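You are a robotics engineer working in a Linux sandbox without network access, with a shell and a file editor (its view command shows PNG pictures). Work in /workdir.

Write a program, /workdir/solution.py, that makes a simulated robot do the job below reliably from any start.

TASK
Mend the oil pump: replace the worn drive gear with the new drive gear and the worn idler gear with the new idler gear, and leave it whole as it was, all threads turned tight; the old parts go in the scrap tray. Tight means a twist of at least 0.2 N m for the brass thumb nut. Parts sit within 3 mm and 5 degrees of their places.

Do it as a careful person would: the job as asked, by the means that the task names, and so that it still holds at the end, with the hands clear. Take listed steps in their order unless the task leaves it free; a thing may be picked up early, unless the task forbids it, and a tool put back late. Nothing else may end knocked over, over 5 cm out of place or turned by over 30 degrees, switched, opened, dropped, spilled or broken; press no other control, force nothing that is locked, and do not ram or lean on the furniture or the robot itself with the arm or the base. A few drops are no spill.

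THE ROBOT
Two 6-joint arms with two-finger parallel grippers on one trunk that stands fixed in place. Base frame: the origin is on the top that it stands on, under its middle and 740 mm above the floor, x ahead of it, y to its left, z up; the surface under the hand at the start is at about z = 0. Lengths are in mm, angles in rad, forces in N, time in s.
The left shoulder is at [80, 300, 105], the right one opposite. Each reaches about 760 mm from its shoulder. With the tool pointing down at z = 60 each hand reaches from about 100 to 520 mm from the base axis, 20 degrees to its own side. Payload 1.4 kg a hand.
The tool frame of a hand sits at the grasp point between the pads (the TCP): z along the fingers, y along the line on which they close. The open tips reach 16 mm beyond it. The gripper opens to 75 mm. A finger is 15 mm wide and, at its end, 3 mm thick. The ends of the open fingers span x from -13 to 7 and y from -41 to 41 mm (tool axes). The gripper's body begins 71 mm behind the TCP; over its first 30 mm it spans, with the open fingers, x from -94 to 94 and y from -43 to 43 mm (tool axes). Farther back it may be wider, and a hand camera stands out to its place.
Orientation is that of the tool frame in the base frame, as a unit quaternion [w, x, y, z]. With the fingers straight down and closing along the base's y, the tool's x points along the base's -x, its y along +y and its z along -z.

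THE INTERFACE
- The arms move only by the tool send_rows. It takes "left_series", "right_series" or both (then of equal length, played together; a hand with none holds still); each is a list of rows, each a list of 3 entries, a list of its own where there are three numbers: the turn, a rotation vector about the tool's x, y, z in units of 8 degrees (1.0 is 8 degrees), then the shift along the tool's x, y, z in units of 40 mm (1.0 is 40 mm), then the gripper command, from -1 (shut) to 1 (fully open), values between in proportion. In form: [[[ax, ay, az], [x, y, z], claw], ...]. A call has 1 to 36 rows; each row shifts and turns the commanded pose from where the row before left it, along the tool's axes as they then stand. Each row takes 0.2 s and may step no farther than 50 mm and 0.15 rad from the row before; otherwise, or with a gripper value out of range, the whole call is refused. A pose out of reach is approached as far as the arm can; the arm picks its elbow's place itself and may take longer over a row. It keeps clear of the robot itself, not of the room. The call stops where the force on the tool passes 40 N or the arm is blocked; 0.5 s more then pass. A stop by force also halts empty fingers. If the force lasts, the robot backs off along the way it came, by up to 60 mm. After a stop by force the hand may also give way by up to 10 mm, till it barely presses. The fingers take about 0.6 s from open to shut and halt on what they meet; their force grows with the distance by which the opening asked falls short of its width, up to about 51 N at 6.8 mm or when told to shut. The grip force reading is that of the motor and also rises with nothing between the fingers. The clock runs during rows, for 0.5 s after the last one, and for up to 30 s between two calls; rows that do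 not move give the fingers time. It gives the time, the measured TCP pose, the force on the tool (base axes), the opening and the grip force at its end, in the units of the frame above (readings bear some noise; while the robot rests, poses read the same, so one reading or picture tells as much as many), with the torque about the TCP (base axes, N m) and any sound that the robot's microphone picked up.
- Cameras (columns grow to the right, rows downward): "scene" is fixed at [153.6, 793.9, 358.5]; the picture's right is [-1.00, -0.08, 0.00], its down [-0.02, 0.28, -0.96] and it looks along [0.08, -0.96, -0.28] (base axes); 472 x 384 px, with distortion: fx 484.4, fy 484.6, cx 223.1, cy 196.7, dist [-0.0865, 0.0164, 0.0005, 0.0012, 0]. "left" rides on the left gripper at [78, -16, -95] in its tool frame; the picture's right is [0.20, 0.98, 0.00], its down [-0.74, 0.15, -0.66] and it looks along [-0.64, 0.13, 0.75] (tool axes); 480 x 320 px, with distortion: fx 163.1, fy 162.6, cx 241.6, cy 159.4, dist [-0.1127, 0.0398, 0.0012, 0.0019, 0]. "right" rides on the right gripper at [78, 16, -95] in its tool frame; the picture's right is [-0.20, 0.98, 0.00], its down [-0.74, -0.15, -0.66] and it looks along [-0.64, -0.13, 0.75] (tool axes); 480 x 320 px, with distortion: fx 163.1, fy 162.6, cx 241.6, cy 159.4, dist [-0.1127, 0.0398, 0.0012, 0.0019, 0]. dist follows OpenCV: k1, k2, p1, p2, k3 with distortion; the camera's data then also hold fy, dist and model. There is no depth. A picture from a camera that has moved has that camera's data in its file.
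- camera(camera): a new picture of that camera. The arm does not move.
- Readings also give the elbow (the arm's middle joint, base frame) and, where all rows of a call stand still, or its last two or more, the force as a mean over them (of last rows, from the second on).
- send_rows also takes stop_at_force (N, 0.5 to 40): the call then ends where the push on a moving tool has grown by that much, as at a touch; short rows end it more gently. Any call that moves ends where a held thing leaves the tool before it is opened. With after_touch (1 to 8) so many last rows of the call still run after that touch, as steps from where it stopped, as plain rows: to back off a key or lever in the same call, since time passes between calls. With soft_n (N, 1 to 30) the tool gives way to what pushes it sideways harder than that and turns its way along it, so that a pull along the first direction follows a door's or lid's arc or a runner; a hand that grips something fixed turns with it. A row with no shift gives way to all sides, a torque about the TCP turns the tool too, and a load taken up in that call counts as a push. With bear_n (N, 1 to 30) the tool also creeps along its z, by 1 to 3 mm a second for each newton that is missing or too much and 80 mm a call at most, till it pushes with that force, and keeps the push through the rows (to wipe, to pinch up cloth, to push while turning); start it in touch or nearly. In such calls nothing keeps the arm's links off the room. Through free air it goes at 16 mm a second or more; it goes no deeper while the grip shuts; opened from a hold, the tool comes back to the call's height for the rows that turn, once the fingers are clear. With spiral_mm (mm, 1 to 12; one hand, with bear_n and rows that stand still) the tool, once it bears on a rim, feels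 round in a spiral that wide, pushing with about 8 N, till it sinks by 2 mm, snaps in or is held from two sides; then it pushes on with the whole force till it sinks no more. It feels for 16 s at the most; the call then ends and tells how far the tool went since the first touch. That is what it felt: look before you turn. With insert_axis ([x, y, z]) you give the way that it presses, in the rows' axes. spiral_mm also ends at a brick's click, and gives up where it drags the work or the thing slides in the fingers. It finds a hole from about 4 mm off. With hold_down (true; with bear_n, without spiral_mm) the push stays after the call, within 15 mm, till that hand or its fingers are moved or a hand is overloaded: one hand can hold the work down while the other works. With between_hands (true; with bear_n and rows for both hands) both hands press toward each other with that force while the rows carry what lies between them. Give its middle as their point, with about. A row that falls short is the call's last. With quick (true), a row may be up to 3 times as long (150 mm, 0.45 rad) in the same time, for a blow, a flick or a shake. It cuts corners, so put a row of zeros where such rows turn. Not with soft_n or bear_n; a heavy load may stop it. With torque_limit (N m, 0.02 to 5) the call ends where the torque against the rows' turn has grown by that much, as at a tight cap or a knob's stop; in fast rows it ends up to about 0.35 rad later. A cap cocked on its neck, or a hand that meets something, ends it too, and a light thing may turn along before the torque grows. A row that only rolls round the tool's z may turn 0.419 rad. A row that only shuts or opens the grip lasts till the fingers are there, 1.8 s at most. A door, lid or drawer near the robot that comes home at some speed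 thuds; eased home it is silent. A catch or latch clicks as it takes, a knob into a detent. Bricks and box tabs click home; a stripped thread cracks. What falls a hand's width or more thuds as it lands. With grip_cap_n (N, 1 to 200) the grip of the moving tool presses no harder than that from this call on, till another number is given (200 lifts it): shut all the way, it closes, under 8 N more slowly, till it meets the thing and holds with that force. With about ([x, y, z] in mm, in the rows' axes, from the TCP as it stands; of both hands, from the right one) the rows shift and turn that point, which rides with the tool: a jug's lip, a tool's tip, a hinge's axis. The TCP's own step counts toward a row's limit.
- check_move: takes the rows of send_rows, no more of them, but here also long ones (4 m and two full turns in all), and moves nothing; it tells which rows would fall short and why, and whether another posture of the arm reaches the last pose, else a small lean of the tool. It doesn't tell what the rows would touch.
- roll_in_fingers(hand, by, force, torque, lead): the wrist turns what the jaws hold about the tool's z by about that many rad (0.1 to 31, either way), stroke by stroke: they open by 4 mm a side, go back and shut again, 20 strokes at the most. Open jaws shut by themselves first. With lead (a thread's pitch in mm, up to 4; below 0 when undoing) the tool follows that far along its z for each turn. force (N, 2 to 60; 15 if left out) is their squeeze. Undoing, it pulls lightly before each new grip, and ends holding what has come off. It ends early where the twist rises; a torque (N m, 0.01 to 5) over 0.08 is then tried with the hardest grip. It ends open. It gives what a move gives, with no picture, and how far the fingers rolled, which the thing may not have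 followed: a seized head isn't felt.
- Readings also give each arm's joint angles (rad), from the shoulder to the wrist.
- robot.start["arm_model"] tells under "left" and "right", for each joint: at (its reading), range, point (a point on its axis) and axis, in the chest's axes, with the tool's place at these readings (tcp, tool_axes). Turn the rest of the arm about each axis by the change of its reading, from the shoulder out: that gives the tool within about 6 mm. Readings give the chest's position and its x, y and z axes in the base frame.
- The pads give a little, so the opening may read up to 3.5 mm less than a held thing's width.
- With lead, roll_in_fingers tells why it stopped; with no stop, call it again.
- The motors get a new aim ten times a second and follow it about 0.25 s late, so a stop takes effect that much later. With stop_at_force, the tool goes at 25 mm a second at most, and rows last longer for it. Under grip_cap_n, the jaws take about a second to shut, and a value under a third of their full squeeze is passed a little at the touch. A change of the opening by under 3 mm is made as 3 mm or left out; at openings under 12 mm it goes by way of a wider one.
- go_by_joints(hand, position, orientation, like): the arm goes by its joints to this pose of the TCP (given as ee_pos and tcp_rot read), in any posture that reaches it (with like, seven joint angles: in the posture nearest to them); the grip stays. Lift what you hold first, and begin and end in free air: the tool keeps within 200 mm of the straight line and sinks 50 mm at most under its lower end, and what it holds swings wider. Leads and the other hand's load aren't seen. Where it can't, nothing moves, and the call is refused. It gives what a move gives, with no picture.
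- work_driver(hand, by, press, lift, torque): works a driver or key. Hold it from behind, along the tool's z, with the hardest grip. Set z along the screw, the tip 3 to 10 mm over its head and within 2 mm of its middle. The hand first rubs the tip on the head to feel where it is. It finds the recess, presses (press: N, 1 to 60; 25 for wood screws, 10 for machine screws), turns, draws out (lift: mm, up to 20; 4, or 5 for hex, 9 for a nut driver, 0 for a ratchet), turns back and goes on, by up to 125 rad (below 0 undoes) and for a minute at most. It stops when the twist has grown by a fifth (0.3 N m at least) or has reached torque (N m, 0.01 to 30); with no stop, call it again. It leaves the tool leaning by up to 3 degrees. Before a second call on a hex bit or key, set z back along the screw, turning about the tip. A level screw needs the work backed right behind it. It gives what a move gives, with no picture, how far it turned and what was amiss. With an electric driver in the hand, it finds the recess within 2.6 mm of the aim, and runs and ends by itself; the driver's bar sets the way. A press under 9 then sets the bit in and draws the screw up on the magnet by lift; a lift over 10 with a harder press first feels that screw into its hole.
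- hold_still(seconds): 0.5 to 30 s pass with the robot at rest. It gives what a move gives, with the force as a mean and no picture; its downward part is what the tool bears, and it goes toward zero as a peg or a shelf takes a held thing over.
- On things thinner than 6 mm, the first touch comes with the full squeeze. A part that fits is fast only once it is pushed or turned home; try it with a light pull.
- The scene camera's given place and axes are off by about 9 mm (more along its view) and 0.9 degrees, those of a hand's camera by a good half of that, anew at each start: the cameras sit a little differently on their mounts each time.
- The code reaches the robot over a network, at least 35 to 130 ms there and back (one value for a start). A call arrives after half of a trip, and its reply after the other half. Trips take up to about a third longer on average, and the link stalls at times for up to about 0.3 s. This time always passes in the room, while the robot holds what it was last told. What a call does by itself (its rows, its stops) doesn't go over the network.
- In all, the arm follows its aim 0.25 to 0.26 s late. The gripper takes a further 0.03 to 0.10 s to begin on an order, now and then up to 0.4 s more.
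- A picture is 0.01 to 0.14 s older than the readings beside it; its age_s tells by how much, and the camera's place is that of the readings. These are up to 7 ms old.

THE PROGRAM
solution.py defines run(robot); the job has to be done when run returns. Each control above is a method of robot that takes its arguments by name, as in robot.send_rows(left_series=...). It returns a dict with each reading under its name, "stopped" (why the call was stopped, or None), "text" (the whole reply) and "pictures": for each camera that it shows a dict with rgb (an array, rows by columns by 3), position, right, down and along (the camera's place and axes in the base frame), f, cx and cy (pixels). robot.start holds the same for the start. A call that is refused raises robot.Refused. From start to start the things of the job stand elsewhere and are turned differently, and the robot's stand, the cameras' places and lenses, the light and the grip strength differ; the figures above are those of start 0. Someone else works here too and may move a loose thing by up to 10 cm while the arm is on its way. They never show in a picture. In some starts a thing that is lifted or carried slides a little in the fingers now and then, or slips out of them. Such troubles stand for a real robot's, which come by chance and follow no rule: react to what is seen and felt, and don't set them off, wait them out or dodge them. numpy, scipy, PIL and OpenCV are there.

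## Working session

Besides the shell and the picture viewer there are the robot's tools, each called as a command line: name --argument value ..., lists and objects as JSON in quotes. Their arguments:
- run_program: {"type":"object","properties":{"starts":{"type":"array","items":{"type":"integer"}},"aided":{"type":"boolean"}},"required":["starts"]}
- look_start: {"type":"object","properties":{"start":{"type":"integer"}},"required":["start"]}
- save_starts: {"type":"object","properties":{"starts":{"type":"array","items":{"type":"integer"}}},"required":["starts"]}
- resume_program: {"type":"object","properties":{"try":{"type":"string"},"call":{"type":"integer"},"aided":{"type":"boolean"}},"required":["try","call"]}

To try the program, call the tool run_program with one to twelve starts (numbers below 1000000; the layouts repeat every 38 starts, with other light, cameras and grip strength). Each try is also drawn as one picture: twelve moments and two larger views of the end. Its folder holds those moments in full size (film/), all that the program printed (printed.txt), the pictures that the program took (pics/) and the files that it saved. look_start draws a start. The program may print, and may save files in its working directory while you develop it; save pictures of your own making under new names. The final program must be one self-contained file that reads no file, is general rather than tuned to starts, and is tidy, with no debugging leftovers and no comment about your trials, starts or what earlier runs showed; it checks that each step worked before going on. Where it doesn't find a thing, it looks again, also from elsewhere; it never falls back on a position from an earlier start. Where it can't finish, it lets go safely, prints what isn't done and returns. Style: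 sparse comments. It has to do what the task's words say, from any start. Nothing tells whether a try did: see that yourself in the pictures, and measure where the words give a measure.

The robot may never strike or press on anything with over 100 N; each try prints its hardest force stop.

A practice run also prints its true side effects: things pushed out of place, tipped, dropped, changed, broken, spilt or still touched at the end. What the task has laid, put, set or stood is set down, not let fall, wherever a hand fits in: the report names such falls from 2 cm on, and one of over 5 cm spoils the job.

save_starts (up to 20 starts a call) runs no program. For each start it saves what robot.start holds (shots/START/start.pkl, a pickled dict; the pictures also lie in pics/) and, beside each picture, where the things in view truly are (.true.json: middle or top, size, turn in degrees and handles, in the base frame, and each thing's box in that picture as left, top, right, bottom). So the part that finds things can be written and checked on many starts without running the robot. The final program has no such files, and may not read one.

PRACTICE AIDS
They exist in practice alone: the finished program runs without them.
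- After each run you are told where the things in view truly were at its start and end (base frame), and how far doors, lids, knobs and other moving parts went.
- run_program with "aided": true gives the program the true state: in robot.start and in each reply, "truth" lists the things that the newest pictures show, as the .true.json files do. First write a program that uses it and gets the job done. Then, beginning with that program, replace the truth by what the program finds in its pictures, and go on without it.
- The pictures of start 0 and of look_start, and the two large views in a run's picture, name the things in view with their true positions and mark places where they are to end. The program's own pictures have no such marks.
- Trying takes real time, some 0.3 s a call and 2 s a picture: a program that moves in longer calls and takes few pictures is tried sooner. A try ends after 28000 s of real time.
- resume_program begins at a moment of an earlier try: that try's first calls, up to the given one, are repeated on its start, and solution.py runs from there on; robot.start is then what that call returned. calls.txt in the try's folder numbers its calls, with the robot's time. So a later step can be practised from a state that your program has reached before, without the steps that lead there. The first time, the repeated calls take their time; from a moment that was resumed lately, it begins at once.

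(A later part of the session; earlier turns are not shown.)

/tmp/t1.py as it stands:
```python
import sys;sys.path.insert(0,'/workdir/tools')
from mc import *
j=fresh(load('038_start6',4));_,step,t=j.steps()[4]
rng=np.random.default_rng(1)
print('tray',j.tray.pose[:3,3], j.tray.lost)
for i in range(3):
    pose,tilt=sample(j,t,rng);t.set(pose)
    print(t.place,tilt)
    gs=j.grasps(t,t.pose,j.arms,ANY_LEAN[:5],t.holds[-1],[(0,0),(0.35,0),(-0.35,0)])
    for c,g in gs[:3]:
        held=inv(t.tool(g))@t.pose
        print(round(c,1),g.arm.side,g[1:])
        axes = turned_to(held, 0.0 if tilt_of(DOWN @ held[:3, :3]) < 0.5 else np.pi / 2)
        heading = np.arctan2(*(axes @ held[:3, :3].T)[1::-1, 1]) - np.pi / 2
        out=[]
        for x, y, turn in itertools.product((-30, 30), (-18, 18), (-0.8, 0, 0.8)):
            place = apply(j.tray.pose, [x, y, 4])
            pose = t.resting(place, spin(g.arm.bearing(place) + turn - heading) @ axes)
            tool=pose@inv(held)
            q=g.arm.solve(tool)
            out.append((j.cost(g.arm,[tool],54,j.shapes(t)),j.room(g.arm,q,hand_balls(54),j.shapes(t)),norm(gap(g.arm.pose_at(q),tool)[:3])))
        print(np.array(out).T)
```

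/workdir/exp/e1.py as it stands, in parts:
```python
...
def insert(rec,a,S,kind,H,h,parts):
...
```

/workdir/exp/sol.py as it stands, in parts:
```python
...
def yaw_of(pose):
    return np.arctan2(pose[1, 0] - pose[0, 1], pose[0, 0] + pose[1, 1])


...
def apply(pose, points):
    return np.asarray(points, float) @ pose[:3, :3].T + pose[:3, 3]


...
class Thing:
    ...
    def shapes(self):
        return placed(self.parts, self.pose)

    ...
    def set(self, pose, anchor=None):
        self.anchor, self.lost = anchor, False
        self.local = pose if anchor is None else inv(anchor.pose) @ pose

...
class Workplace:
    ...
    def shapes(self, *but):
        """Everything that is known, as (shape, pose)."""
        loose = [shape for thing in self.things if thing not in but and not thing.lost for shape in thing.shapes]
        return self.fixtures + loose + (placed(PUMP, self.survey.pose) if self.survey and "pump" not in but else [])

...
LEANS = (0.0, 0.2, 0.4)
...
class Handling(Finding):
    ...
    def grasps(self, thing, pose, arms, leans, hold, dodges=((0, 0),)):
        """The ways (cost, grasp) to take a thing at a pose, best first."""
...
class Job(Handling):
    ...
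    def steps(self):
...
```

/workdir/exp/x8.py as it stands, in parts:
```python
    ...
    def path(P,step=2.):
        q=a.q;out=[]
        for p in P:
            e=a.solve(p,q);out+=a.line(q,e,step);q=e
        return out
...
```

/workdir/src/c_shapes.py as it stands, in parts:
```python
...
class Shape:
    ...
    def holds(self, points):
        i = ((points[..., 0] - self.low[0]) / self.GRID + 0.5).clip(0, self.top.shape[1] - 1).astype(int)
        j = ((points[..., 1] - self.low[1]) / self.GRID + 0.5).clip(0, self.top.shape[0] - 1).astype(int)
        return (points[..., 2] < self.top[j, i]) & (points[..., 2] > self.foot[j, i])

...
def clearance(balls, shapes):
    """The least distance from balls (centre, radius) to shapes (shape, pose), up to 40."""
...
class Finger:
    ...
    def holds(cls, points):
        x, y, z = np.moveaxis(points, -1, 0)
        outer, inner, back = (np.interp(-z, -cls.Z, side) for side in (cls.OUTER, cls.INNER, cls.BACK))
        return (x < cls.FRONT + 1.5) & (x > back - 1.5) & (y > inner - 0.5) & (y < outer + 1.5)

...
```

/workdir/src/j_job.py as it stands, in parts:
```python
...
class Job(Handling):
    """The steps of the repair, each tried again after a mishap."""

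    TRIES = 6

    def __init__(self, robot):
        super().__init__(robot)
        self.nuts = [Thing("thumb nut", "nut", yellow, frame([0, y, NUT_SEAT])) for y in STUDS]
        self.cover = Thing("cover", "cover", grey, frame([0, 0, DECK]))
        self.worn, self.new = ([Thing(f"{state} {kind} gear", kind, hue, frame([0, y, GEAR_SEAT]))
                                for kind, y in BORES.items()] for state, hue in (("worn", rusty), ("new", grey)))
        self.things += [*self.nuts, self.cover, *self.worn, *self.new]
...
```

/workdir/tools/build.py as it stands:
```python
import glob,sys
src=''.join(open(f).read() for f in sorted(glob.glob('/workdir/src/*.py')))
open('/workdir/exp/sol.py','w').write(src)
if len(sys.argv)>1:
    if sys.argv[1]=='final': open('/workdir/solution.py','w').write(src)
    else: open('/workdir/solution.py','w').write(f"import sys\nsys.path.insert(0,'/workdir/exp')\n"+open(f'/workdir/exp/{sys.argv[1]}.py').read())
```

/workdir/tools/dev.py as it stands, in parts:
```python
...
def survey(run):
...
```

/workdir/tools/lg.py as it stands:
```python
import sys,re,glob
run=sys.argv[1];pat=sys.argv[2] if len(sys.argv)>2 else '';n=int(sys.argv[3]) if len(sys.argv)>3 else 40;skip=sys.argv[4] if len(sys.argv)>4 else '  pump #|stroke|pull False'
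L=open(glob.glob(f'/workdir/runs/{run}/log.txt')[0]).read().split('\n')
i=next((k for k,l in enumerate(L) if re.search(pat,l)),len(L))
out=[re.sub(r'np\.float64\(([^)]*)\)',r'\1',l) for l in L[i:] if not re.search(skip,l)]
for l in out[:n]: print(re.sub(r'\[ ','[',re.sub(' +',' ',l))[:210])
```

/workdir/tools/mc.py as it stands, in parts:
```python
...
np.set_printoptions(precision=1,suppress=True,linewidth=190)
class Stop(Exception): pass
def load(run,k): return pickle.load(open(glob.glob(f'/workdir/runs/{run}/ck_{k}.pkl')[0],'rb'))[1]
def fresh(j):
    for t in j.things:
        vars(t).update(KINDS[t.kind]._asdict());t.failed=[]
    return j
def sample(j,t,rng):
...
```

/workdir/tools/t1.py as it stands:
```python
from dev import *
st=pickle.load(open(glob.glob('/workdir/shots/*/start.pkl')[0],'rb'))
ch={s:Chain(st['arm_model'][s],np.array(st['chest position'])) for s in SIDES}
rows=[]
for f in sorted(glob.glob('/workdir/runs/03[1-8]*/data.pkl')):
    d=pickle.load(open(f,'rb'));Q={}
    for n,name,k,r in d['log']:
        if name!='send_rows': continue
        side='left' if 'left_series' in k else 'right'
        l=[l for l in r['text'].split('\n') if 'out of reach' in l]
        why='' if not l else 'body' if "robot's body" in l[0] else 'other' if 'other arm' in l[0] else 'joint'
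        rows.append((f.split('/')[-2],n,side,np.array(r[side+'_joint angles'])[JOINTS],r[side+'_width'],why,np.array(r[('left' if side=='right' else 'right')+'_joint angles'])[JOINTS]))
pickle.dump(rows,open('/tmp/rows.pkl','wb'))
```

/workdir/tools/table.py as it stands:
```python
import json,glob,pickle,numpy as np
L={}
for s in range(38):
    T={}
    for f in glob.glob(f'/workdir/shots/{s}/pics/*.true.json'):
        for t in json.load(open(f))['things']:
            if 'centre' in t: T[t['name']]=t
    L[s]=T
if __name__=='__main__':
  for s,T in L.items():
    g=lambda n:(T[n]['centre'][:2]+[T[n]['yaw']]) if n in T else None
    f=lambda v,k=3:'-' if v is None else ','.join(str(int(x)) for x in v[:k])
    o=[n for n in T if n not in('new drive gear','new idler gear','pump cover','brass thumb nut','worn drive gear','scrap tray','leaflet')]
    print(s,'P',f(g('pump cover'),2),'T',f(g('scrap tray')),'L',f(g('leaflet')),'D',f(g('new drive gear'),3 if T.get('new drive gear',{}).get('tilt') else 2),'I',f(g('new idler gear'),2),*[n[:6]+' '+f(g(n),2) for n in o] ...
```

```bash
cd /workdir && sed -i 's/^class Stop(Exception): pass/class Stop(Exception): pass\nShape.hollows=[]/' tools/mc.py && python3 /tmp/t1.py | head -12 && (python3 tools/mc.py 038_start6 4 8 1 -v & python3 tools/mc.py 037_start13 5 8 2 -v; wait)
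```

```text
tray [ 277.6 -472.4   -4.8] False
[350.5 -61.8  26.3] 90
2.6 right (3.141592653589793, 0.0, Hold(height=22.0, width=37.0, opening=53.0), 0, 0)
[[2.5 2.6 1.9 1.8 2.6 1.7 2.5 1.9 2.6 1.5 1.8 2.5]
 [3.5 3.1 7.1 6.4 2.9 7.4 3.6 6.3 3.  9.1 6.3 2.9]
 [0.  0.  0.  0.  0.  0.  0.  0.  0.  0.  0.  0. ]]
2.6 right (3.141592653589793, 0.3, Hold(height=22.0, width=37.0, opening=53.0), 0, 0)
[[  inf   inf   inf   inf   inf   1.6   inf   2.5   inf   1.6   1.7   inf]
 [ -0.4  -0.3  -0.2  -0.4  -0.3   8.6  -0.1   3.4 -14.    8.8   7.   -1.6]
 [  0.    0.    0.    0.    0.    0.    0.    0.    0.    0.    0.    0. ]]
3.0 left (3.141592653589793, 0.0, Hold(height=22.0, width=37.0, opening=53.0), -0.35, 0)
[[  inf   inf   inf   inf   inf   inf   inf   inf   inf   inf   inf   inf]
6 worn drive gear [350.5 -61.8  26.3] 90 -19 True r37/0.0/0/0
6 worn drive gear [ 412.  -103.1   18.3] 90 -62 True r37/0.0/0/0
6 worn drive gear [ 376.4 -112.1   18.3] 90 -89 True r37/0.0/-0.35/0
6 worn drive gear [259.4 -86.3  26.8] 120 145 True r37/0.3/0/0
6 worn drive gear [ 226.4 -180.5   18.3] 90 -90 True r37/0.3/0/0
6 worn drive gear [270.9  72.5  18.3] 90 -30 True r37/0.0/0/0
6 worn drive gear [ 385.4 -208.7   26.8] 120 22 True r37/0.0/0/0
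6 worn drive gear [ 324.4 -287.2   18.3] 90 -147 True r37/0.0/0/0
038_start6 worn drive gear 8 of 8 2s each
13 worn idler gear [355.9 130.   20.7] 38 -110 True r37/0.3/0/0
13 worn idler gear [388.4 -16.8  18.3] 90 -128 True r37/0.0/0/0
13 worn idler gear [ 185.7 -214.9   18.3] 90 122 True r37/0.0/0/0
13 worn idler gear [243.9  49.4  20.7] 38 36 True r37/-0.6/0/0
13 worn idler gear [393.9  17.6  18.3] 90 -37 True r37/0.0/0/0
13 worn idler gear [403.5 -86.6  18.3] 90 -10 True r37/-0.3/0.35/0
13 worn idler gear [ 238.9 -181.1   28.7] 38 65 True r37/-0.6/0/0
13 worn idler gear [ 152.5 -264.5   18.3] 90 -137 False cannot reach the worn idler gear
037_start13 worn idler gear 7 of 8 4s each
```

```bash
cd /workdir && ls runs | tail -14; (for r in 037_start13 037_start14 037_start16; do python3 tools/mc.py $r 9 8 3; python3 tools/mc.py $r 8 5 3; done & for r in 037_start13 037_start14 037_start16; do python3 tools/mc.py $r 6 6 4;  python3 tools/mc.py $r 7 6 5; done; wait)
```

```text
035_start12
036_start1000
036_start1001
036_start1002
037_start11
037_start13
037_start14
037_start16
037_start28
037_start7
038_start18
038_start21
038_start6
038_start9
037_start13 new drive gear 6 of 6 7s each
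037_start13 new idler gear 6 of 6 6s each
13 thumb nut [ 231.3 -128.    21.2] 90 -95 False cannot reach the thumb nut
037_start13 thumb nut 7 of 8 11s each
13 cover [ 196.6 -213.2   10. ] 0 0 False cannot reach the cover
13 cover [ 330.  -152.7   10. ] 0 0 False cannot reach the cover
13 cover [  46.3 -197.7   10. ] 0 0 False cannot reach the cover
037_start13 cover 2 of 5 0s each
037_start14 new drive gear 6 of 6 6s each
037_start14 new idler gear 6 of 6 7s each
037_start16 new drive gear 6 of 6 8s each
037_start14 thumb nut 8 of 8 16s each
14 cover [277.4 -58.6  10. ] 0 0 False cannot reach the cover
14 cover [ 224.2 -109.1   10. ] 0 0 False cannot reach the cover
14 cover [102.1 151.6  10. ] 0 0 False cannot reach the cover
037_start14 cover 2 of 5 0s each
037_start16 new idler gear 6 of 6 7s each
16 thumb nut [ 280.2 -177.6   21.2] 90 -95 False cannot reach the thumb nut
037_start16 thumb nut 7 of 8 13s each
16 cover [ 379.1 -202.2   10. ] 0 0 False cannot reach the cover
16 cover [231.1   4.1  10. ] 0 0 False cannot reach the cover
037_start16 cover 3 of 5 0s each
```

```bash
cd /workdir && cat exp/y_plain.py && cat exp/dbg.py && cat exp/harness.py | head -80; cat solution.py
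```

```text
from dbg import *
@guarded
def run(rec): go(rec)
"""Development only: logs the job's inner steps."""
import sol,harness,time,os,sys
from sol import *
from harness import *
def R(): return harness.REC
OUT=[]
def log(*a):
    r=R();t=r.last['time_s'] if r.last else 0
    s=f'[{r.n} {t:.0f}] '+' '.join(str(x) for x in a)
    open('log.txt','a').write(s+'\n')
def P(pose): return np.r_[pose[:3,3],np.degrees(pose[:2,2]),np.degrees(yaw_of(pose))].round(1)
def truth(thing):
    key={'nut':'nut','cover':'cover','tray':'tray'}.get(thing.kind,thing.name)
    L=[t for t in getattr(R(),'raw_truth',[]) if key in t['name'] and 'centre' in t]
    if not L: return ''
    t=min(L,key=lambda t:norm(np.array(t['centre'][:2])-thing.pose[:2,3]))
    return f"T{t['centre'][:2]} z{t['foot_top_z'][0]} y{t['yaw']} t{t['tilt']}"
def wrap_m(cls,name,after=None,before=None):
    o=getattr(cls,name)
    def f(*a,**k):
        if before: before(*a,**k)
        t=time.time();r=o(*a,**k)
        if after: after(r,time.time()-t,*a,**k)
        return r
    setattr(cls,name,f)
STATE={}
def keep(r,t,arm):
    j=STATE.get('job');rec=R()
    import cv2
    rec.keep(STATE.get('step',''),r,q=r.q,side=arm.side,width=r.width,tool=r.tool,
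             things=[(x.name,x.kind,x.pose,x.lost,type(x.anchor).__name__) for x in j.things],pump=j.survey.pose if j.survey else None)
    rec.shots[-1]['truth']=None
wrap_m(Arm,'look',keep)
LIKES=[]
ol=sol.likeness
def lk(p,v): r=ol(p,v);LIKES.append(r);return r
sol.likeness=lk
def L():
    s=' '.join(f'{x:.2f}' for x in LIKES[-4:]);LIKES.clear();return s
N=lambda:f'#{len(R().shots)-1}'
o_s=Survey.sight
def sg(s,shot,*a,**k):
    b=shot.refresh().tool.copy();r=o_s(s,shot,*a,**k)
    if STATE['job'].survey: log('  pump',N(),f'{r:.2f}',(gap(b,shot.tool)*DEG).round(1))
    return r
Survey.sight=sg
o_h=Finding.sight
def hs(j,arm,thing,doubt):
    b=thing.pose;LIKES.clear()
    try: return o_h(j,arm,thing,doubt)
    finally:
        if thing.anchor is not j.survey: log('  sight',N(),thing.name,L(),P(thing.pose),'d',(thing.pose-b)[:3,3].round(1),truth(thing))
Finding.sight=hs
o_hh=Finding.sight_held
def hh(j,shot):
    arm=shot.arm;t=j.held_by(arm);b=t.local;LIKES.clear();o_hh(j,shot);log('  held',N(),L(),t.local[:3,3].round(1),'d',(gap(b,t.local)*DEG).round(1),'at',P(t.pose),'w',arm.width,truth(t))
Finding.sight_held=hh
o_r=sol.recognise
def rg(thing,place,shots,others,tilts,*a):
    t=time.time();r=o_r(thing,place,shots,others,tilts,*a);STATE['rec']=(place,len(tilts),f'{time.time()-t:.1f}s');return r
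sol.recognise=rg
o_j=sol.judge
def jg(thing,poses,shots,others):
    LIKES.clear();r=o_j(thing,poses,shots,others)
    log('  judge',N(),thing.name,*STATE['rec'],f'spare {r[0]:.2f}',np.round(LIKES,2),apply(r[2],thing.middle).round(0),'tilt',round(np.degrees(tilt_of(r[2]))),r[3].ravel());return r
sol.judge=jg
wrap_m(Finding,'find',lambda r,t,j,*w:log(' FOUND',[(x.name,x.place.round(0),round(np.degrees(tilt_of(x.pose))),type(x.anchor).__name__,truth(x)) for x in w]))
wrap_m(Finding,'search_pump',lambda r,t,j,thing,*a:log(' search_pump',N(),thing.name,'lost' if thing.lost else P(thing.local),f'{max(LIKES or [0]):.2f}',truth(thing)),lambda *a:LIKES.clear())
wrap_m(Job,'sort_gears',lambda r,t,j:log(' sort',r,[g.signs.ravel() for g in j.new]))
wrap_m(Handling,'choose',lambda r,t,j,thing,*a:log(' choose',thing.name,r and (r.arm.side,round(r.turn,2),r.lean,r.hold.width,r.roll,r.rise),f'{t:.1f}s'))
wrap_m(Handling,'put',before=lambda j,arm,pose,*a:log(' put',arm.side,pose is not None and (P(pose),round(np.degrees(tilt_of(pose))))))
wrap_m(Handling,'let_go',before=lambda j,arm,*a:log(' let go',P(j.held_by(arm).pose),arm.force))
wrap_m(Handling,'close_on',lambda r,t,j,thing,g:log(' closed',thing.name,g.arm.width,(apply(inv(g.arm.pose)@thing.pose,g.hold.height*UP)-PINCH).round(1)))
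wrap_m(Job,'strokes',lambda r,t,j,arm,nut:log('  strokes',arm.side,np.round(r,1)))
wrap_m(Job,'comes_off',lambda r,t,j,arm:log('  pull',r,arm.pose[2,3].round(1),arm.force))
def pressed(r,t,arm,poses,*a,**k):
    j=STATE['job'];h=j.held_by(arm)
    if h and h.seat is not None and norm(j.over_seat(h)[:2,3])<20: log('   press',P(j.over_seat(h)),arm.force)
wrap_m(Arm,'press',pressed)
def sent(r,t,arm,*a,**k):
    if not r: log('   STOP',arm.side,P(arm.pose),arm.force,arm.reply[arm.side+'_torque'],extra(arm.reply)[-230:])
    elif 'heard' in arm.reply['text'] or 'sound' in arm.reply['text']: log('   SOUND',extra(arm.reply)[-200:])
wrap_m(Arm,'send',sent)
wrap_m(Job,'tighten',lambda r,t,j,arm,nut,*a:log('  tighten',r,[e[3][arm.side+'_torque'][2] for e in R().log[-10:] if e[1]=='send_rows']))
wrap_m(Job,'regrip',before=lambda j,arm,nut,*a:log('   stroke end',arm.twist,arm.force,'grip',arm.reply[arm.side+'_grip_force'],arm.width,'z',nut.local[2,3].round(1),truth(nut)))
o_fe=sol.fit_edges
def fe(pose,views,*a,**k):
    r=o_fe(pose,views,*a,**k)
    if sys._getframe(1).f_code.co_name=='check_down': log('  inspect',f'{r.support:.2f}',r.count,(gap(pose,r.pose)*DEG).round(1))
    return r
sol.fit_edges=fe
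def begin(j,title,step,thing):
    STATE['job']=j;STATE['step']=title;log('STEP',title)
    k=STATE['k']=STATE.get('k',-1)+1
    pickle.dump((R().n,j),open(f'ck_{k}.pkl','wb'))
wrap_m(Job,'attempt',before=begin)
def pr(*a): print(*a);log('PRINT',*a)
sol.print=pr
def go(rec,run=None,first=0,last=99):
    j=rec.restore(run,first) if run else Job(rec)
    STATE['job']=j;STATE['k']=first-1
    steps=j.steps()[first:last+1];j.steps=lambda:steps
    Job.__getstate__=lambda s:{k:v for k,v in s.__dict__.items() if k!='steps'}
    t=time.process_time();j.work();print('sim',rec.last['time_s'],'calls',rec.n,'pics',len(rec.shots),'cpu',round(time.process_time()-t))
"""Development only: records calls, keeps checkpoints."""
import pickle,glob,os,json,traceback,numpy as np
np.set_printoptions(precision=2,suppress=True,linewidth=200)
DEG=np.array([1,1,1,57.296,57.296,57.296])
REC=None
def _rec(): return REC
class Rec:
    def __init__(s,robot):
        global REC
        REC=s;s.robot=robot;s.start=robot.start;s.Refused=robot.Refused;s.n=0;s.log=[];s.shots=[];s.truth={};s.last=None
        s.seen(robot.start)
    def __reduce__(s): return (_rec,())
    def seen(s,r):
        t=r.get('truth')
        if t: s.raw_truth=t
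    def __getattr__(s,name):
        f=getattr(s.robot,name)
        def call(**k):
            r=f(**k);s.n+=1;s.seen(r)
            s.log.append((s.n,name,k,{a:b for a,b in r.items() if a!='pictures'}))
            if name!='camera' and 'time_s' in r: s.last=r
            return r
        return call
    def keep(s,tag,picture,**k):
        s.shots.append(dict(tag=tag,n=s.n,rgb=picture.rgb,pose=picture.pose.copy(),raw=dict(f=picture.focal[0],fy=picture.focal[1],cx=picture.centre[0],cy=picture.centre[1],dist=picture.dist),hand=list(picture.hand),truth=getattr(s,'raw_truth',None),**k))
    def checkpoint(s,name,state):
        pickle.dump((s.n,state),open(f'ck_{name}.pkl','wb'));print('CHECKPOINT',name,'call',s.n)
    def restore(s,run,name):
        s.n,state=pickle.load(open(glob.glob(f'/workdir/runs/{run}*/ck_{name}.pkl')[0],'rb'));return state
    def save(s): pickle.dump(dict(log=s.log,shots=s.shots),open('data.pkl','wb'))
def guarded(f):
    def run(robot):
        rec=Rec(robot)
        try: f(rec)
        except Exception: print(traceback.format_exc())
        finally: rec.save()
    return run
def show(tag,a,goal=None):
    from sol import gap
    r=a.reply;h=a.side
    print(f"[{REC.n} {r['time_s']}] {tag} {h[0]}",a.pose[:3,3],'' if goal is None else gap(goal,a.pose)*DEG,'F',r[h+'_force'],r[h+'_torque'],'w',r[h+'_width'],r[h+'_grip_force'],r['stopped'] or '')
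def extra(r):
    "the reply's text without the plain readings"
    return ' | '.join(l for l in r['text'].split('\n') if not l.startswith(('left_','right_','chest','time_s')))
def tr(*names):
    for t in REC.raw_truth:
        if any(n in t['name'] for n in names): print('      truth',t['name'],t.get('centre',t.get('top')),'yaw',t.get('yaw'),'tilt',t.get('tilt'),t.get('foot_top_z'))
import sys
sys.path.insert(0,'/workdir/exp')
from dbg import *
Job.TRIES=7
DROPS={}
rng=np.random.default_rng()
o_lift=Handling.lift
def lift(j,arm,thing,height):
    """Test bed: lets a lifted thing fall once per step."""
    from_pump=thing.anchor is j.survey
    o_lift(j,arm,thing,height)
    key=STATE['k']
    if key in DROPS or thing.tilted or rng.random()>(0.3 if thing.kind=='cover' and not from_pump else 0.8): return
    DROPS[key]=1
    a=rng.uniform(0,6.28);r=rng.uniform(0,45) if from_pump else rng.uniform(0,30)
    z=(rng.uniform(108,118) if from_pump else rng.uniform(60,100))-thing.pose[2,3]
    up=shifted(arm.pose,max(z,0)*UP);side=np.array([np.cos(a),np.sin(a),0])
    arm.move(up,20)
    path=arm.through([shifted(up,side*r)],15);last=arm.through([shifted(up,side*(r+20))],10,path[-1])
    arm.opening=0.0
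    arm.follow(path,ease=False)
    arm.opening=min(thing.hold.width+20,75)
    arm.follow(last,ease=False)
    arm.move(shifted(arm.pose,25*UP),20)
    arm.grip(0.0)
    log('DROP',thing.name,P(thing.pose))
    j.must(arm,True)
Handling.lift=lift
@guarded
def run(rec): go(rec)
```

```bash
cd /workdir && cat > /tmp/t2.py <<'EOF'
import sys;sys.path.insert(0,'/workdir/tools')
from mc import *
for run in ('037_start13','037_start14','037_start16'):
    rng=np.random.default_rng(3)
    for i in range(5):
        j=fresh(load(run,8));_,step,t=j.steps()[8]
        pose,tilt=sample(j,t,rng);t.set(pose)
        pts=np.c_[apply(pose,t.cloud),np.zeros(len(t.cloud))]
        gs=j.grasps(t,t.pose,j.arms,LEANS,t.holds[0])
        print(run,t.place,round(np.degrees(yaw_of(pose))),'pump',j.survey.pose[:2,3],round(np.degrees(yaw_of(j.survey.pose))),'clear',round(clearance(pts,j.shapes(t)),1),len(gs),[ (g.arm.side,round(c,1)) for c,g in gs[:3]])
EOF
python3 /tmp/t2.py
```

```text
037_start13 [ 196.6 -213.2   10. ] -16 pump [270.1 -97.1] 0 clear 0.1 0 []
037_start13 [ 330.  -152.7   10. ] -39 pump [270.1 -97.1] 0 clear -0.2 0 []
037_start13 [329.5 115.7  10. ] -82 pump [270.1 -97.1] 0 clear 40.0 5 [('left', np.float64(1.7)), ('left', np.float64(1.9)), ('left', np.float64(2.1))]
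037_start13 [  46.3 -197.7   10. ] 61 pump [270.1 -97.1] 0 clear 40.0 0 []
037_start13 [154.8  57.5  10. ] 46 pump [270.1 -97.1] 0 clear 11.6 6 [('left', np.float64(1.4)), ('left', np.float64(1.7)), ('left', np.float64(1.9))]
037_start14 [277.4 -58.6  10. ] -39 pump [217.4  -3.1] -1 clear -0.2 0 []
037_start14 [112.9 -35.2  10. ] -25 pump [217.4  -3.1] -1 clear 17.6 5 [('right', np.float64(1.7)), ('left', np.float64(1.8)), ('right', np.float64(1.9))]
037_start14 [ 224.2 -109.1   10. ] -29 pump [217.4  -3.1] -1 clear -0.2 0 []
037_start14 [295.5 124.1  10. ] -136 pump [217.4  -3.1] -1 clear 12.8 8 [('left', np.float64(2.1)), ('left', np.float64(2.2)), ('left', np.float64(2.4))]
037_start14 [102.1 151.6  10. ] 46 pump [217.4  -3.1] -1 clear 13.7 0 []
037_start16 [ 379.1 -202.2   10. ] -39 pump [ 319.1 -146.6] 1 clear -0.2 0 []
037_start16 [378.6  66.2  10. ] -82 pump [ 319.1 -146.6] 1 clear 40.0 5 [('left', np.float64(2.0)), ('left', np.float64(2.3)), ('left', np.float64(2.4))]
037_start16 [ 214.6 -178.7   10. ] -25 pump [ 319.1 -146.6] 1 clear 16.9 2 [('left', np.float64(3.0)), ('left', np.float64(3.3))]
037_start16 [401.9 -63.7  10. ] 77 pump [ 319.1 -146.6] 1 clear 1.3 5 [('right', np.float64(2.2)), ('right', np.float64(2.4)), ('right', np.float64(2.6))]
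037_start16 [231.1   4.1  10. ] -148 pump [ 319.1 -146.6] 1 clear 1.3 0 []
```

```bash
cd /workdir && sed -i 's/    TRIES = 6/    TRIES = 8/' src/j_job.py && cp exp/y_plain.py exp/y.py && python3 tools/build.py y && cat solution.py && python3 tools/table.py | head -42
```

```text
import sys
sys.path.insert(0,'/workdir/exp')
from dbg import *
@guarded
def run(rec): go(rec)
0 P 270,-100 T 203,-424,-101 L 521,-12,-102 D 261,268 I 192,-234
1 P 270,-100 T 233,-331,-60 L 545,32,-109 D 348,29 I 347,-171
2 P 170,-150 T 272,-419,-53 L 408,-43,-84 D 85,141 I 96,-9
3 P 220,-50 T 356,-298,-72 L 513,37,-90 D 296,327 I 44,84
4 P 320,-150 T 236,-354,-88 L 616,-80,-84 D 445,-9 I 435,191 exhaus 60,-550
5 P 320,-150 T 252,-371,-120 L 572,-133,-70 D 436,199 I 208,-112 exhaus 60,-550
6 P 320,-150 T 286,-469,-113 L 587,-204,-111 D 214,126 I 303,17 exhaus 60,-550
7 P 170,-100 T 255,-353,-115 L 518,8,-98 D 324,87 I 97,18
8 P 270,-100 T 227,-405,-73 L 574,-116,-78 D 318,149 I 305,-190
9 P 320,-100 T 243,-336,-83 L 578,-108,-76 D 262,120 I 387,12 exhaus 60,-500
10 P 220,0 T 274,-277,-121 L 558,-73,-92 D 370,206 I 149,178
11 P 320,-150 T 263,-376,-97 L 624,-23,-72 D 411,233 I 420,66 exhaus 60,-550
12 P 170,-100 T 228,-403,-69 L 411,-69,-87 D 125,30,7 I 112,-80
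13 P 270,-100 T 245,-361,-73 L 557,-110,-100 D 383,80 I 230,274
14 P 220,0 T 240,-258,-78 L 543,87,-86 D - I 325,70
15 P 220,-50 T 299,-317,-71 L 513,24,-96 D 265,327 I 98,101
16 P 320,-150 T 275,-388,-115 L 576,-206,-98 D 231,-183 I - exhaus 60,-550
17 P 170,-100 T 238,-338,-60 L 530,-186,-86 D 3,90 I 84,72
18 P 220,-50 T 244,-373,-112 L 545,-166,-76 D 357,137 I 138,143
19 P 220,-50 T 239,-243,14 L 547,3,-95 D 315,219 I 180,62
20 P 270,-150 T 300,-428,-88 L 603,-182,-95 D 327,-13 I 126,68
21 P 220,0 T 217,-215,-59 L 545,118,-79 D 248,349 I 113,29
22 P 320,-100 T 339,-421,-80 L 625,-159,-94 D 284,41 I 421,219 exhaus 60,-500
23 P 270,-100 T 319,-327,-92 L 534,-71,-81 D 267,282 I 181,-211
24 P 220,-50 T 267,-345,-127 L 587,-47,-90 D 337,228 I 96,54
25 P 270,-100 T 229,-412,-121 L 594,-200,-87 D 492,118 I 407,197
26 P 220,-150 T 367,-460,-107 L 488,-107,-103 D 314,-76 I 301,241 exhaus -40,-550
27 P 220,50 T 357,-265,-61 L 494,146,-83 D 296,-45,175 I -
28 P 120,-100 T 211,-373,-88 L 418,-66,-83 D 253,264 I 213,7
29 P 220,50 T 281,-210,-92 L 529,171,-73 D 326,13 I 124,-33
30 P 270,-100 T 238,-315,-85 L 514,-1,-94 D 310,248 I 228,222
31 P 220,50 T 356,-233,-86 L 591,23,-89 D 397,35 I 333,168
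32 P 220,0 T 241,-330,-105 L 527,-113,-78 D 158,193 I 94,11
33 P 170,50 T 287,-156,-113 L 536,-13,-87 D 301,92 I 308,406
34 P 220,-50 T 366,-271,-99 L 588,23,-91 D 388,155 I 236,84
35 P 270,-100 T 269,-348,-61 L 634,-25,-87 D 401,237 I 356,9
36 P 220,-50 T 221,-382,-104 L 450,-173,-91 D 330,86 I 433,229 exhaus -40,-450
37 P 270,-100 T 261,-400,-50 L 626,-39,-89 D 368,163,-66 I 193,118
```

run_program --starts '[7,11,28,19,20,22]' --aided true

```text
start 7: the program ran to its end; ended at 1095 s after 547 calls; force stops 0; side effects: none; picture: runs/039_start7/film.png
truly, at the start (base frame, mm): new drive gear middle [324.0, 87.0, 34.0], turned 92.0 degrees; new idler gear middle [97.0, 18.0, 25.0], turned 107.0 degrees; pump cover middle [170.0, -100.0, 79.0], turned -90.0 degrees; brass thumb nut middle [170.0, -38.0, 95.0], turned -90.0 degrees; brass thumb nut middle [170.0, -162.0, 95.0], turned -90.0 degrees; scrap tray top [255.0, -353.0, 4.0], turned -115.0 degrees; scrap tray middle [255.0, -353.0, 15.0], turned -115.0 degrees; leaflet middle [518.0, 8.0, 133.0], turned -98.0 degrees
truly, at the end (base frame, mm): new drive gear middle [170.0, -84.0, 69.0], turned 126.0 degrees; pump cover middle [170.0, -100.0, 79.0], turned -90.0 degrees; brass thumb nut middle [170.0, -38.0, 95.0], turned -26.0 degrees; brass thumb nut middle [170.0, -162.0, 95.0], turned -39.0 degrees; worn drive gear middle [223.0, -373.0, 38.0], turned -168.0 degrees; worn idler gear middle [285.0, -335.0, 29.0], turned -128.0 degrees; scrap tray top [255.0, -353.0, 4.0], turned -115.0 degrees; scrap tray middle [255.0, -353.0, 15.0], turned -115.0 degrees; exhaust valve box middle [-90.0, -500.0, 14.0], turned -96.0 degrees
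Trying to screw a thumb nut tight: the thumb nut is the other way round
Trying to screw a thumb nut tight: the thumb nut is not where it was
Trying to screw a thumb nut tight: the right arm was stopped: stopped in row 13 (right hand): the held thing left the tool; the commanded pose is now the measured one
Trying to screw a thumb nut tight: the thumb nut is the other way round
Trying to screw a thumb nut tight: the thumb nut is not where it was
The pump is mended.
sim 1094.5 calls 547 pics 125 cpu 63

start 11: the program ran to its end; ended at 1835 s after 812 calls; force stops 0; side effects: none; picture: runs/039_start11/film.png
truly, at the start (base frame, mm): new drive gear middle [411.0, 233.0, 34.0], turned -154.0 degrees; new idler gear middle [420.0, 66.0, 25.0], turned -89.0 degrees; pump cover middle [320.0, -150.0, 79.0], turned -90.0 degrees; brass thumb nut middle [320.0, -88.0, 95.0], turned -90.0 degrees; brass thumb nut middle [320.0, -212.0, 95.0], turned -90.0 degrees; worn drive gear middle [320.0, -134.0, 69.0], turned -90.0 degrees; scrap tray top [263.0, -376.0, 4.0], turned -97.0 degrees; scrap tray middle [263.0, -376.0, 15.0], turned -97.0 degrees; leaflet middle [624.0, -23.0, 133.0], turned -72.0 degrees; exhaust valve box middle [60.0, -550.0, 14.0], turned -96.0 degrees
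truly, at the end (base frame, mm): new drive gear middle [320.0, -134.0, 69.0], turned 122.0 degrees; pump cover middle [320.0, -150.0, 79.0], turned -90.0 degrees; brass thumb nut middle [320.0, -88.0, 95.0], turned -15.0 degrees; brass thumb nut middle [320.0, -212.0, 95.0], turned 5.0 degrees; worn drive gear middle [249.0, -348.0, 38.0], turned 125.0 degrees; worn idler gear middle [280.0, -409.0, 29.0], turned -53.0 degrees; scrap tray top [263.0, -376.0, 4.0], turned -97.0 degrees; scrap tray middle [263.0, -376.0, 15.0], turned -97.0 degrees; exhaust valve box middle [60.0, -550.0, 14.0], turned -96.0 degrees
Trying to unscrew a thumb nut: the thumb nut slipped out
Trying to fit the new drive gear: cannot reach the new drive gear
Trying to fit the new drive gear: cannot reach the new drive gear
Trying to fit the new drive gear: cannot reach the new drive gear
Trying to fit the new drive gear: cannot reach the new drive gear
Trying to fit the new drive gear: cannot reach the new drive gear
Trying to screw a thumb nut tight: the thumb nut is not where it was
The pump is mended.
sim 1834.7 calls 812 pics 210 cpu 381

start 28: the program ran to its end; ended at 1557 s after 779 calls; force stops 0; side effects: none; picture: runs/039_start28/film.png
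truly, at the start (base frame, mm): new drive gear middle [253.0, 264.0, 34.0], turned -112.0 degrees; new idler gear middle [213.0, 7.0, 25.0], turned 55.0 degrees; pump cover middle [120.0, -100.0, 79.0], turned -90.0 degrees; brass thumb nut middle [120.0, -38.0, 95.0], turned -90.0 degrees; brass thumb nut middle [120.0, -162.0, 95.0], turned -90.0 degrees; worn drive gear middle [120.0, -84.0, 69.0], turned -90.0 degrees; scrap tray top [211.0, -373.0, 4.0], turned -88.0 degrees; scrap tray middle [211.0, -373.0, 15.0], turned -88.0 degrees; leaflet middle [418.0, -66.0, 133.0], turned -83.0 degrees
truly, at the end (base frame, mm): new drive gear middle [120.0, -84.0, 69.0], turned 126.0 degrees; pump cover middle [120.0, -99.0, 79.0], turned -90.0 degrees; brass thumb nut middle [120.0, -38.0, 95.0], turned -61.0 degrees; brass thumb nut middle [120.0, -162.0, 95.0], turned -37.0 degrees; worn drive gear middle [194.0, -407.0, 38.0], turned 94.0 degrees; worn idler gear middle [227.0, -347.0, 29.0], turned -177.0 degrees; scrap tray top [211.0, -373.0, 4.0], turned -88.0 degrees; scrap tray middle [211.0, -373.0, 15.0], turned -88.0 degrees; exhaust valve box middle [-140.0, -500.0, 14.0], turned -96.0 degrees; leaflet middle [424.0, -65.0, 133.0], turned -83.0 degrees
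Trying to take the cover off: the cover slipped out
Trying to take the cover off: the cover slipped out
Trying to screw a thumb nut tight: the thumb nut is the other way round
Trying to screw a thumb nut tight: the thumb nut is not where it was
Trying to screw a thumb nut tight: the thumb nut is the other way round
Trying to screw a thumb nut tight: the thumb nut is not where it was
Trying to screw a thumb nut tight: the thumb nut is not where it was
Trying to screw a thumb nut tight: the thumb nut is not where it was
Trying to screw a thumb nut tight: the thumb nut is the other way round
The pump is mended.
sim 1557.1 calls 779 pics 170 cpu 121

start 19: the program ran to its end; ended at 861 s after 419 calls; force stops 0; side effects: none; picture: runs/039_start19/film.png
truly, at the start (base frame, mm): new drive gear middle [315.0, 219.0, 34.0], turned 169.0 degrees; new idler gear middle [180.0, 62.0, 25.0], turned 165.0 degrees; pump cover middle [220.0, -50.0, 79.0], turned -90.0 degrees; brass thumb nut middle [220.0, 12.0, 95.0], turned -90.0 degrees; brass thumb nut middle [220.0, -112.0, 95.0], turned -90.0 degrees; worn drive gear middle [220.0, -34.0, 69.0], turned -90.0 degrees; scrap tray middle [239.0, -243.0, 15.0], turned 14.0 degrees; leaflet middle [547.0, 3.0, 133.0], turned -95.0 degrees
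truly, at the end (base frame, mm): new drive gear middle [220.0, -34.0, 69.0], turned 90.0 degrees; new idler gear middle [220.0, -66.0, 60.0], turned 145.0 degrees; pump cover middle [220.0, -50.0, 79.0], turned -90.0 degrees; brass thumb nut middle [220.0, 12.0, 95.0], turned -74.0 degrees; brass thumb nut middle [220.0, -112.0, 95.0], turned 13.0 degrees; worn drive gear middle [273.0, -253.0, 38.0], turned -167.0 degrees; worn idler gear middle [209.0, -233.0, 29.0], turned 176.0 degrees; scrap tray top [239.0, -243.0, 4.0], turned 14.0 degrees; scrap tray middle [239.0, -243.0, 15.0], turned 14.0 degrees; exhaust valve box middle [-40.0, -450.0, 14.0], turned -96.0 degrees
The pump is mended.
sim 861.0 calls 419 pics 95 cpu 28

start 20: the program ran to its end; ended at 1034 s after 491 calls; force stops 15, the hardest at 68 N; side effects: pump nut is still touched; picture: runs/039_start20/film.png
truly, at the start (base frame, mm): new drive gear middle [327.0, -13.0, 34.0], turned -94.0 degrees; new idler gear middle [126.0, 68.0, 25.0], turned 101.0 degrees; pump cover middle [270.0, -150.0, 79.0], turned -90.0 degrees; brass thumb nut middle [270.0, -88.0, 95.0], turned -90.0 degrees; brass thumb nut middle [270.0, -212.0, 95.0], turned -90.0 degrees; worn drive gear middle [270.0, -134.0, 69.0], turned -90.0 degrees; scrap tray top [300.0, -428.0, 4.0], turned -88.0 degrees; scrap tray middle [300.0, -428.0, 15.0], turned -88.0 degrees; leaflet middle [603.0, -182.0, 133.0], turned -95.0 degrees
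truly, at the end (base frame, mm): new drive gear middle [270.0, -134.0, 69.0], turned -54.0 degrees; new idler gear middle [270.0, -166.0, 60.0], turned 107.0 degrees; pump cover middle [270.0, -150.0, 79.0], turned -90.0 degrees; brass thumb nut middle [270.0, -88.0, 95.0], turned 7.0 degrees; brass thumb nut middle [157.0, -28.0, 103.0], turned -69.0 degrees; worn drive gear middle [285.0, -401.0, 38.0], turned 154.0 degrees; worn idler gear middle [320.0, -458.0, 29.0], turned -61.0 degrees; scrap tray top [300.0, -428.0, 4.0], turned -88.0 degrees; scrap tray middle [300.0, -428.0, 15.0], turned -88.0 degrees

Trying to screw a thumb nut tight: the right arm was stopped: stopped in row 24 (right hand): the force on the tool passed its limit at 60 N (the readings are from after the stop); the commanded pose is now the measured one
Trying to screw a thumb nut tight: the right arm was stopped: stopped in row 24 (right hand): the force on the tool passed its limit at 68 N (the readings are from after the stop); the commanded pose is now the measured one
Trying to screw a thumb nut tight: the right arm was stopped: stopped in row 29 (right hand): the force on the tool passed its limit at 64 N (the readings are from after the stop); the commanded pose is now the measured one
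Trying to clear the hands: the right arm was stopped: stopped in row 22 (right hand): the force on the tool passed its limit at 67 N (the readings are from after the stop); the commanded pose is now the measured one
Trying to clear the hands: the right arm was stopped: stopped in row 27 (right hand): the force on the tool passed its limit at 48 N (the readings are from after the stop); the commanded pose is now the measured one
Trying to clear the hands: the right arm was stopped: stopped in row 24 (right hand): the force on the tool passed its limit at 49 N (the readings are from after the stop); the commanded pose is now the measured one
Trying to clear the hands: the right arm was stopped: stopped in row 27 (right hand): the force on the tool passed its limit at 58 N (the readings are from after the stop); the commanded pose is now the measured one
Trying to clear the hands: the right arm was stopped: stopped in row 26 (right hand): the force on the tool passed its limit at 67 N (the readings are from after the stop); the commanded pose is now the measured one
Trying to clear the hands: the right arm was stopped: stopped in row 24 (right hand): the force on the tool passed its limit at 66 N (the readings are from after the stop); the commanded pose is now the measured one
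Trying to clear the hands: the right arm was stopped: stopped in row 24 (right hand): the force on the tool passed its limit at 60 N (the readings are from after the stop); the commanded pose is now the measured one
Trying to clear the hands: the right arm was stopped: stopped in row 24 (right hand): the force on the tool passed its limit at 62 N (the readings are from after the stop); the commanded pose is now the measured one
Not done: screw a thumb nut tight; see that the pump is whole
sim 1033.9 calls 491 pics 115 cpu 75

start 22: the program ran to its end; ended at 1004 s after 514 calls; force stops 0; side effects: none; picture: runs/039_start22/film.png
truly, at the start (base frame, mm): new drive gear middle [284.0, 41.0, 34.0], turned -95.0 degrees; new idler gear middle [421.0, 219.0, 25.0], turned -129.0 degrees; pump cover middle [320.0, -100.0, 79.0], turned -90.0 degrees; brass thumb nut middle [320.0, -38.0, 95.0], turned -90.0 degrees; brass thumb nut middle [320.0, -162.0, 95.0], turned -90.0 degrees; worn drive gear middle [320.0, -84.0, 69.0], turned -90.0 degrees; scrap tray top [339.0, -421.0, 4.0], turned -80.0 degrees; scrap tray middle [339.0, -421.0, 15.0], turned -80.0 degrees; leaflet middle [625.0, -159.0, 133.0], turned -94.0 degrees; exhaust valve box middle [60.0, -500.0, 14.0], turned -96.0 degrees
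truly, at the end (base frame, mm): new drive gear middle [320.0, -84.0, 69.0], turned -89.0 degrees; new idler gear middle [320.0, -116.0, 60.0], turned 180.0 degrees; pump cover middle [320.0, -101.0, 79.0], turned -90.0 degrees; brass thumb nut middle [320.0, -38.0, 95.0], turned 10.0 degrees; brass thumb nut middle [320.0, -162.0, 95.0], turned -51.0 degrees; worn drive gear middle [322.0, -397.0, 38.0], turned 154.0 degrees; worn idler gear middle [364.0, -449.0, 29.0], turned -58.0 degrees; scrap tray top [339.0, -421.0, 4.0], turned -80.0 degrees; exhaust valve box middle [60.0, -500.0, 14.0], turned -96.0 degrees; scrap tray middle [339.0, -421.0, 15.0], turned -80.0 degrees
Trying to find the pump, the tray and the new gears: the left arm was stopped: out of reach
Trying to screw a thumb nut tight: the right arm was stopped: stopped in row 8 (right hand): the held thing left the tool; the commanded pose is now the measured one
The pump is mended.
sim 1004.3 calls 514 pics 105 cpu 30
```

```bash
cd /workdir && grep -n "STEP screw" runs/039_start20/log.txt; python3 tools/lg.py 039_start20 "STEP screw" 200 "stroke end" | tail -60 | cut -c1-260
```

```text
162:[378 767] STEP screw a thumb nut tight
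193:[428 890] STEP screw a thumb nut tight
[428 890] strokes right [-1.5 2.1]
[428 890] strokes right [-1.5 2.1]
[428 890] strokes left [0. 0.]
[428 890] choose thumb nut ('right', 1.18, 0.0, 27.0, 0, 0) 1.0s
[431 897] sight #110 thumb nut 0.92 [161.3 -26.5 0.3 -0.1 -0.8 -51.1] d [0.3 -1.7 -2.1] T[158.0, -30.0] z0.0 y-15.0 t0
[434 900] sight #111 thumb nut 0.94 [160.5 -27. 0.4 -0.1 -0.7 -51.5] d [-0.7 -0.5 0.2] T[158.0, -30.0] z0.0 y-15.0 t0
[440 907] sight #112 thumb nut 0.94 [159.2 -27.6 2.1 -0.1 -0.7 -51.6] d [-1.3 -0.6 1.7] T[158.0, -30.0] z0.0 y-15.0 t0
[441 908] closed thumb nut 26.4 [0.6 1.3 -2.5]
[443 911] held #113 0.69 0.69 0.67 0.67 [-0.1 -0. 17.5] d [0.4 -0.1 0.5 -0. 0.2 -0. ] at [161.8 -28.5 37.3 0.1 -0.5 -51.7] w 26.4 T[159.0, -31.0] z36.0 y-16.0 t0
[443 911] strokes right [-1.5 2.1]
[445 916] pump #114 0.80 [-0.3 0.7 0.8 0.3 -0.1 0. ]
[445 916] PRINT Trying to screw a thumb nut tight: the thumb nut is the other way round
[445 916] put right (array([159.2, -27.6, 2.1, -0.1, -0.7, -51.6]), 1)
[448 929] STOP right [162.5 -37. 105.6 54.7 17.2 6.2] [-0.8 -0.2 2.3] [-1.95, 3.04, 0.57] the tool's z of: [0.0, 0.0] | stops so far: 1, the hardest at 63 N | stopped in row 14 (right hand): the force on the to
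[449 930] PRINT Trying to screw a thumb nut tight: the right arm was stopped: stopped in row 14 (right hand): the force on the tool passed its limit at 63 N (the readings are from after the stop); the commanded
[449 930] put right (array([159.2, -27.6, 2.1, -0.1, -0.7, -51.6]), 1)
[451 937] STOP right [159.3 -34.2 105. 54.3 18.3 6.9] [-0.1 -2.2 2.6] [-1.78, 2.73, 0.45] the tool's z of: [0.0, 0.0] | stops so far: 2, the hardest at 63 N | stopped in row 24 (right hand): the force on the to
[452 937] PRINT Trying to screw a thumb nut tight: the right arm was stopped: stopped in row 24 (right hand): the force on the tool passed its limit at 61 N (the readings are from after the stop); the commanded
[452 937] put right (array([159.2, -27.6, 2.1, -0.1, -0.7, -51.6]), 1)
[454 944] STOP right [161. -33.6 105.8 54.4 18.1 7.5] [0. -1.2 -0.5] [-1.97, 3.1, 0.68] the tool's z of: [0.0, 0.0] | stops so far: 3, the hardest at 63 N | stopped in row 25 (right hand): the force on the tool
[455 945] PRINT Trying to screw a thumb nut tight: the right arm was stopped: stopped in row 25 (right hand): the force on the tool passed its limit at 62 N (the readings are from after the stop); the commanded
[455 945] put right (array([159.2, -27.6, 2.1, -0.1, -0.7, -51.6]), 1)
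[457 951] STOP right [158.3 -34.7 105.5 54.3 18.3 6.7] [-0.9 -1.7 1. ] [-2.11, 3.15, 0.56] the tool's z of: [0.0, 0.0] | stops so far: 4, the hardest at 63 N | stopped in row 22 (right hand): the force on the t
[458 952] PRINT Trying to screw a thumb nut tight: the right arm was stopped: stopped in row 22 (right hand): the force on the tool passed its limit at 63 N (the readings are from after the stop); the commanded
[458 952] put right (array([159.2, -27.6, 2.1, -0.1, -0.7, -51.6]), 1)
[460 958] STOP right [160.3 -34.2 104.9 54.4 18.1 6.9] [-0.7 -0.1 -0.1] [-0.03, 0.16, -0.01] the tool's z of: [0.0, 0.0] | stops so far: 5, the hardest at 63 N | stopped in row 24 (right hand): the force on the
[461 959] PRINT Trying to screw a thumb nut tight: the right arm was stopped: stopped in row 24 (right hand): the force on the tool passed its limit at 60 N (the readings are from after the stop); the commanded
[461 959] put right (array([159.2, -27.6, 2.1, -0.1, -0.7, -51.6]), 1)
[463 965] STOP right [161.7 -37. 105.4 54.6 17.4 6.5] [-2. -1.8 2.3] [-0.13, 0.37, -0.04] the tool's z of: [0.0, 0.0] | stops so far: 6, the hardest at 68 N | stopped in row 24 (right hand): the force on the to
[464 966] PRINT Trying to screw a thumb nut tight: the right arm was stopped: stopped in row 24 (right hand): the force on the tool passed its limit at 68 N (the readings are from after the stop); the commanded
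[464 966] put right (array([159.2, -27.6, 2.1, -0.1, -0.7, -51.6]), 1)
[466 974] STOP right [159.6 -33.5 105.6 54.3 18.4 7.8] [-0.2 -1.6 1. ] [-2.1, 3.03, 0.64] the tool's z of: [0.0, 0.0] | stops so far: 7, the hardest at 68 N | stopped in row 29 (right hand): the force on the to
[467 974] PRINT Trying to screw a thumb nut tight: the right arm was stopped: stopped in row 29 (right hand): the force on the tool passed its limit at 64 N (the readings are from after the stop); the commanded
[467 974] STEP clear the hands
[467 974] put right (array([159.2, -27.6, 2.1, -0.1, -0.7, -51.6]), 1)
[469 981] STOP right [161.4 -34.6 105. 54.5 17.6 6.2] [-0.9 -1.1 1.2] [-0.11, 0.35, 0.05] the tool's z of: [0.0, 0.0] | stops so far: 8, the hardest at 68 N | stopped in row 22 (right hand): the force on the to
[470 982] PRINT Trying to clear the hands: the right arm was stopped: stopped in row 22 (right hand): the force on the tool passed its limit at 67 N (the readings are from after the stop); the commanded pose is
[470 982] put right (array([159.2, -27.6, 2.1, -0.1, -0.7, -51.6]), 1)
[472 988] STOP right [158.6 -35.1 104.7 54.2 18.4 6.6] [-0.2 -0.2 0.3] [-0.12, 0.13, 0.0] the tool's z of: [0.0, 0.0] | stops so far: 9, the hardest at 68 N | stopped in row 27 (right hand): the force on the to
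[473 989] PRINT Trying to clear the hands: the right arm was stopped: stopped in row 27 (right hand): the force on the tool passed its limit at 48 N (the readings are from after the stop); the commanded pose is
[473 989] put right (array([159.2, -27.6, 2.1, -0.1, -0.7, -51.6]), 1)
[475 996] STOP right [161.8 -36.3 105. 54.6 17.5 6.2] [-0.4 -0.5 2.7] [-0.15, 0.17, 0.01] he tool's z of: [0.0, 0.0] | stops so far: 10, the hardest at 68 N | stopped in row 24 (right hand): the force on the to
[476 996] PRINT Trying to clear the hands: the right arm was stopped: stopped in row 24 (right hand): the force on the tool passed its limit at 49 N (the readings are from after the stop); the commanded pose is
[476 996] put right (array([159.2, -27.6, 2.1, -0.1, -0.7, -51.6]), 1)
[478 1004] STOP right [158.7 -35.1 104.9 54.5 17.8 5.5] [-2.1 -2. 4.5] [-1.68, 2.44, 0.46] he tool's z of: [0.0, 0.0] | stops so far: 11, the hardest at 68 N | stopped in row 27 (right hand): the force on the t
[479 1004] PRINT Trying to clear the hands: the right arm was stopped: stopped in row 27 (right hand): the force on the tool passed its limit at 58 N (the readings are from after the stop); the commanded pose i
[479 1004] put right (array([159.2, -27.6, 2.1, -0.1, -0.7, -51.6]), 1)
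[481 1011] STOP right [159.5 -34.7 105. 54.3 18.1 6.9] [-0.3 -1.7 0.8] [0.05, 0.03, -0.05] he tool's z of: [0.0, 0.0] | stops so far: 12, the hardest at 68 N | stopped in row 26 (right hand): the force on the t
[482 1012] PRINT Trying to clear the hands: the right arm was stopped: stopped in row 26 (right hand): the force on the tool passed its limit at 67 N (the readings are from after the stop); the commanded pose i
[482 1012] put right (array([159.2, -27.6, 2.1, -0.1, -0.7, -51.6]), 1)
[484 1019] STOP right [159.8 -34.2 105.3 54.4 18. 6.5] [0.7 -0.9 -0.5] [-2.25, 3.3, 0.69] he tool's z of: [0.0, 0.0] | stops so far: 13, the hardest at 68 N | stopped in row 24 (right hand): the force on the to
[485 1019] PRINT Trying to clear the hands: the right arm was stopped: stopped in row 24 (right hand): the force on the tool passed its limit at 66 N (the readings are from after the stop); the commanded pose i
[485 1019] put right (array([159.2, -27.6, 2.1, -0.1, -0.7, -51.6]), 1)
[487 1026] STOP right [160.7 -34.8 104.5 54.4 17.9 6.1] [-0.4 -0.1 1.3] [-0.1, 0.21, -0.01] he tool's z of: [0.0, 0.0] | stops so far: 14, the hardest at 68 N | stopped in row 24 (right hand): the force on the 
[488 1027] PRINT Trying to clear the hands: the right arm was stopped: stopped in row 24 (right hand): the force on the tool passed its limit at 60 N (the readings are from after the stop); the commanded pose i
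[488 1027] put right (array([159.2, -27.6, 2.1, -0.1, -0.7, -51.6]), 1)
[490 1033] STOP right [160.9 -35.4 105.2 54.6 17.4 5.9] [-1.9 -1.7 2.8] [-0.17, 0.33, -0.02] he tool's z of: [0.0, 0.0] | stops so far: 15, the hardest at 68 N | stopped in row 24 (right hand): the force on the
[491 1034] PRINT Trying to clear the hands: the right arm was stopped: stopped in row 24 (right hand): the force on the tool passed its limit at 62 N (the readings are from after the stop); the commanded pose i
[491 1034] PRINT Not done: screw a thumb nut tight; see that the pump is whole
```

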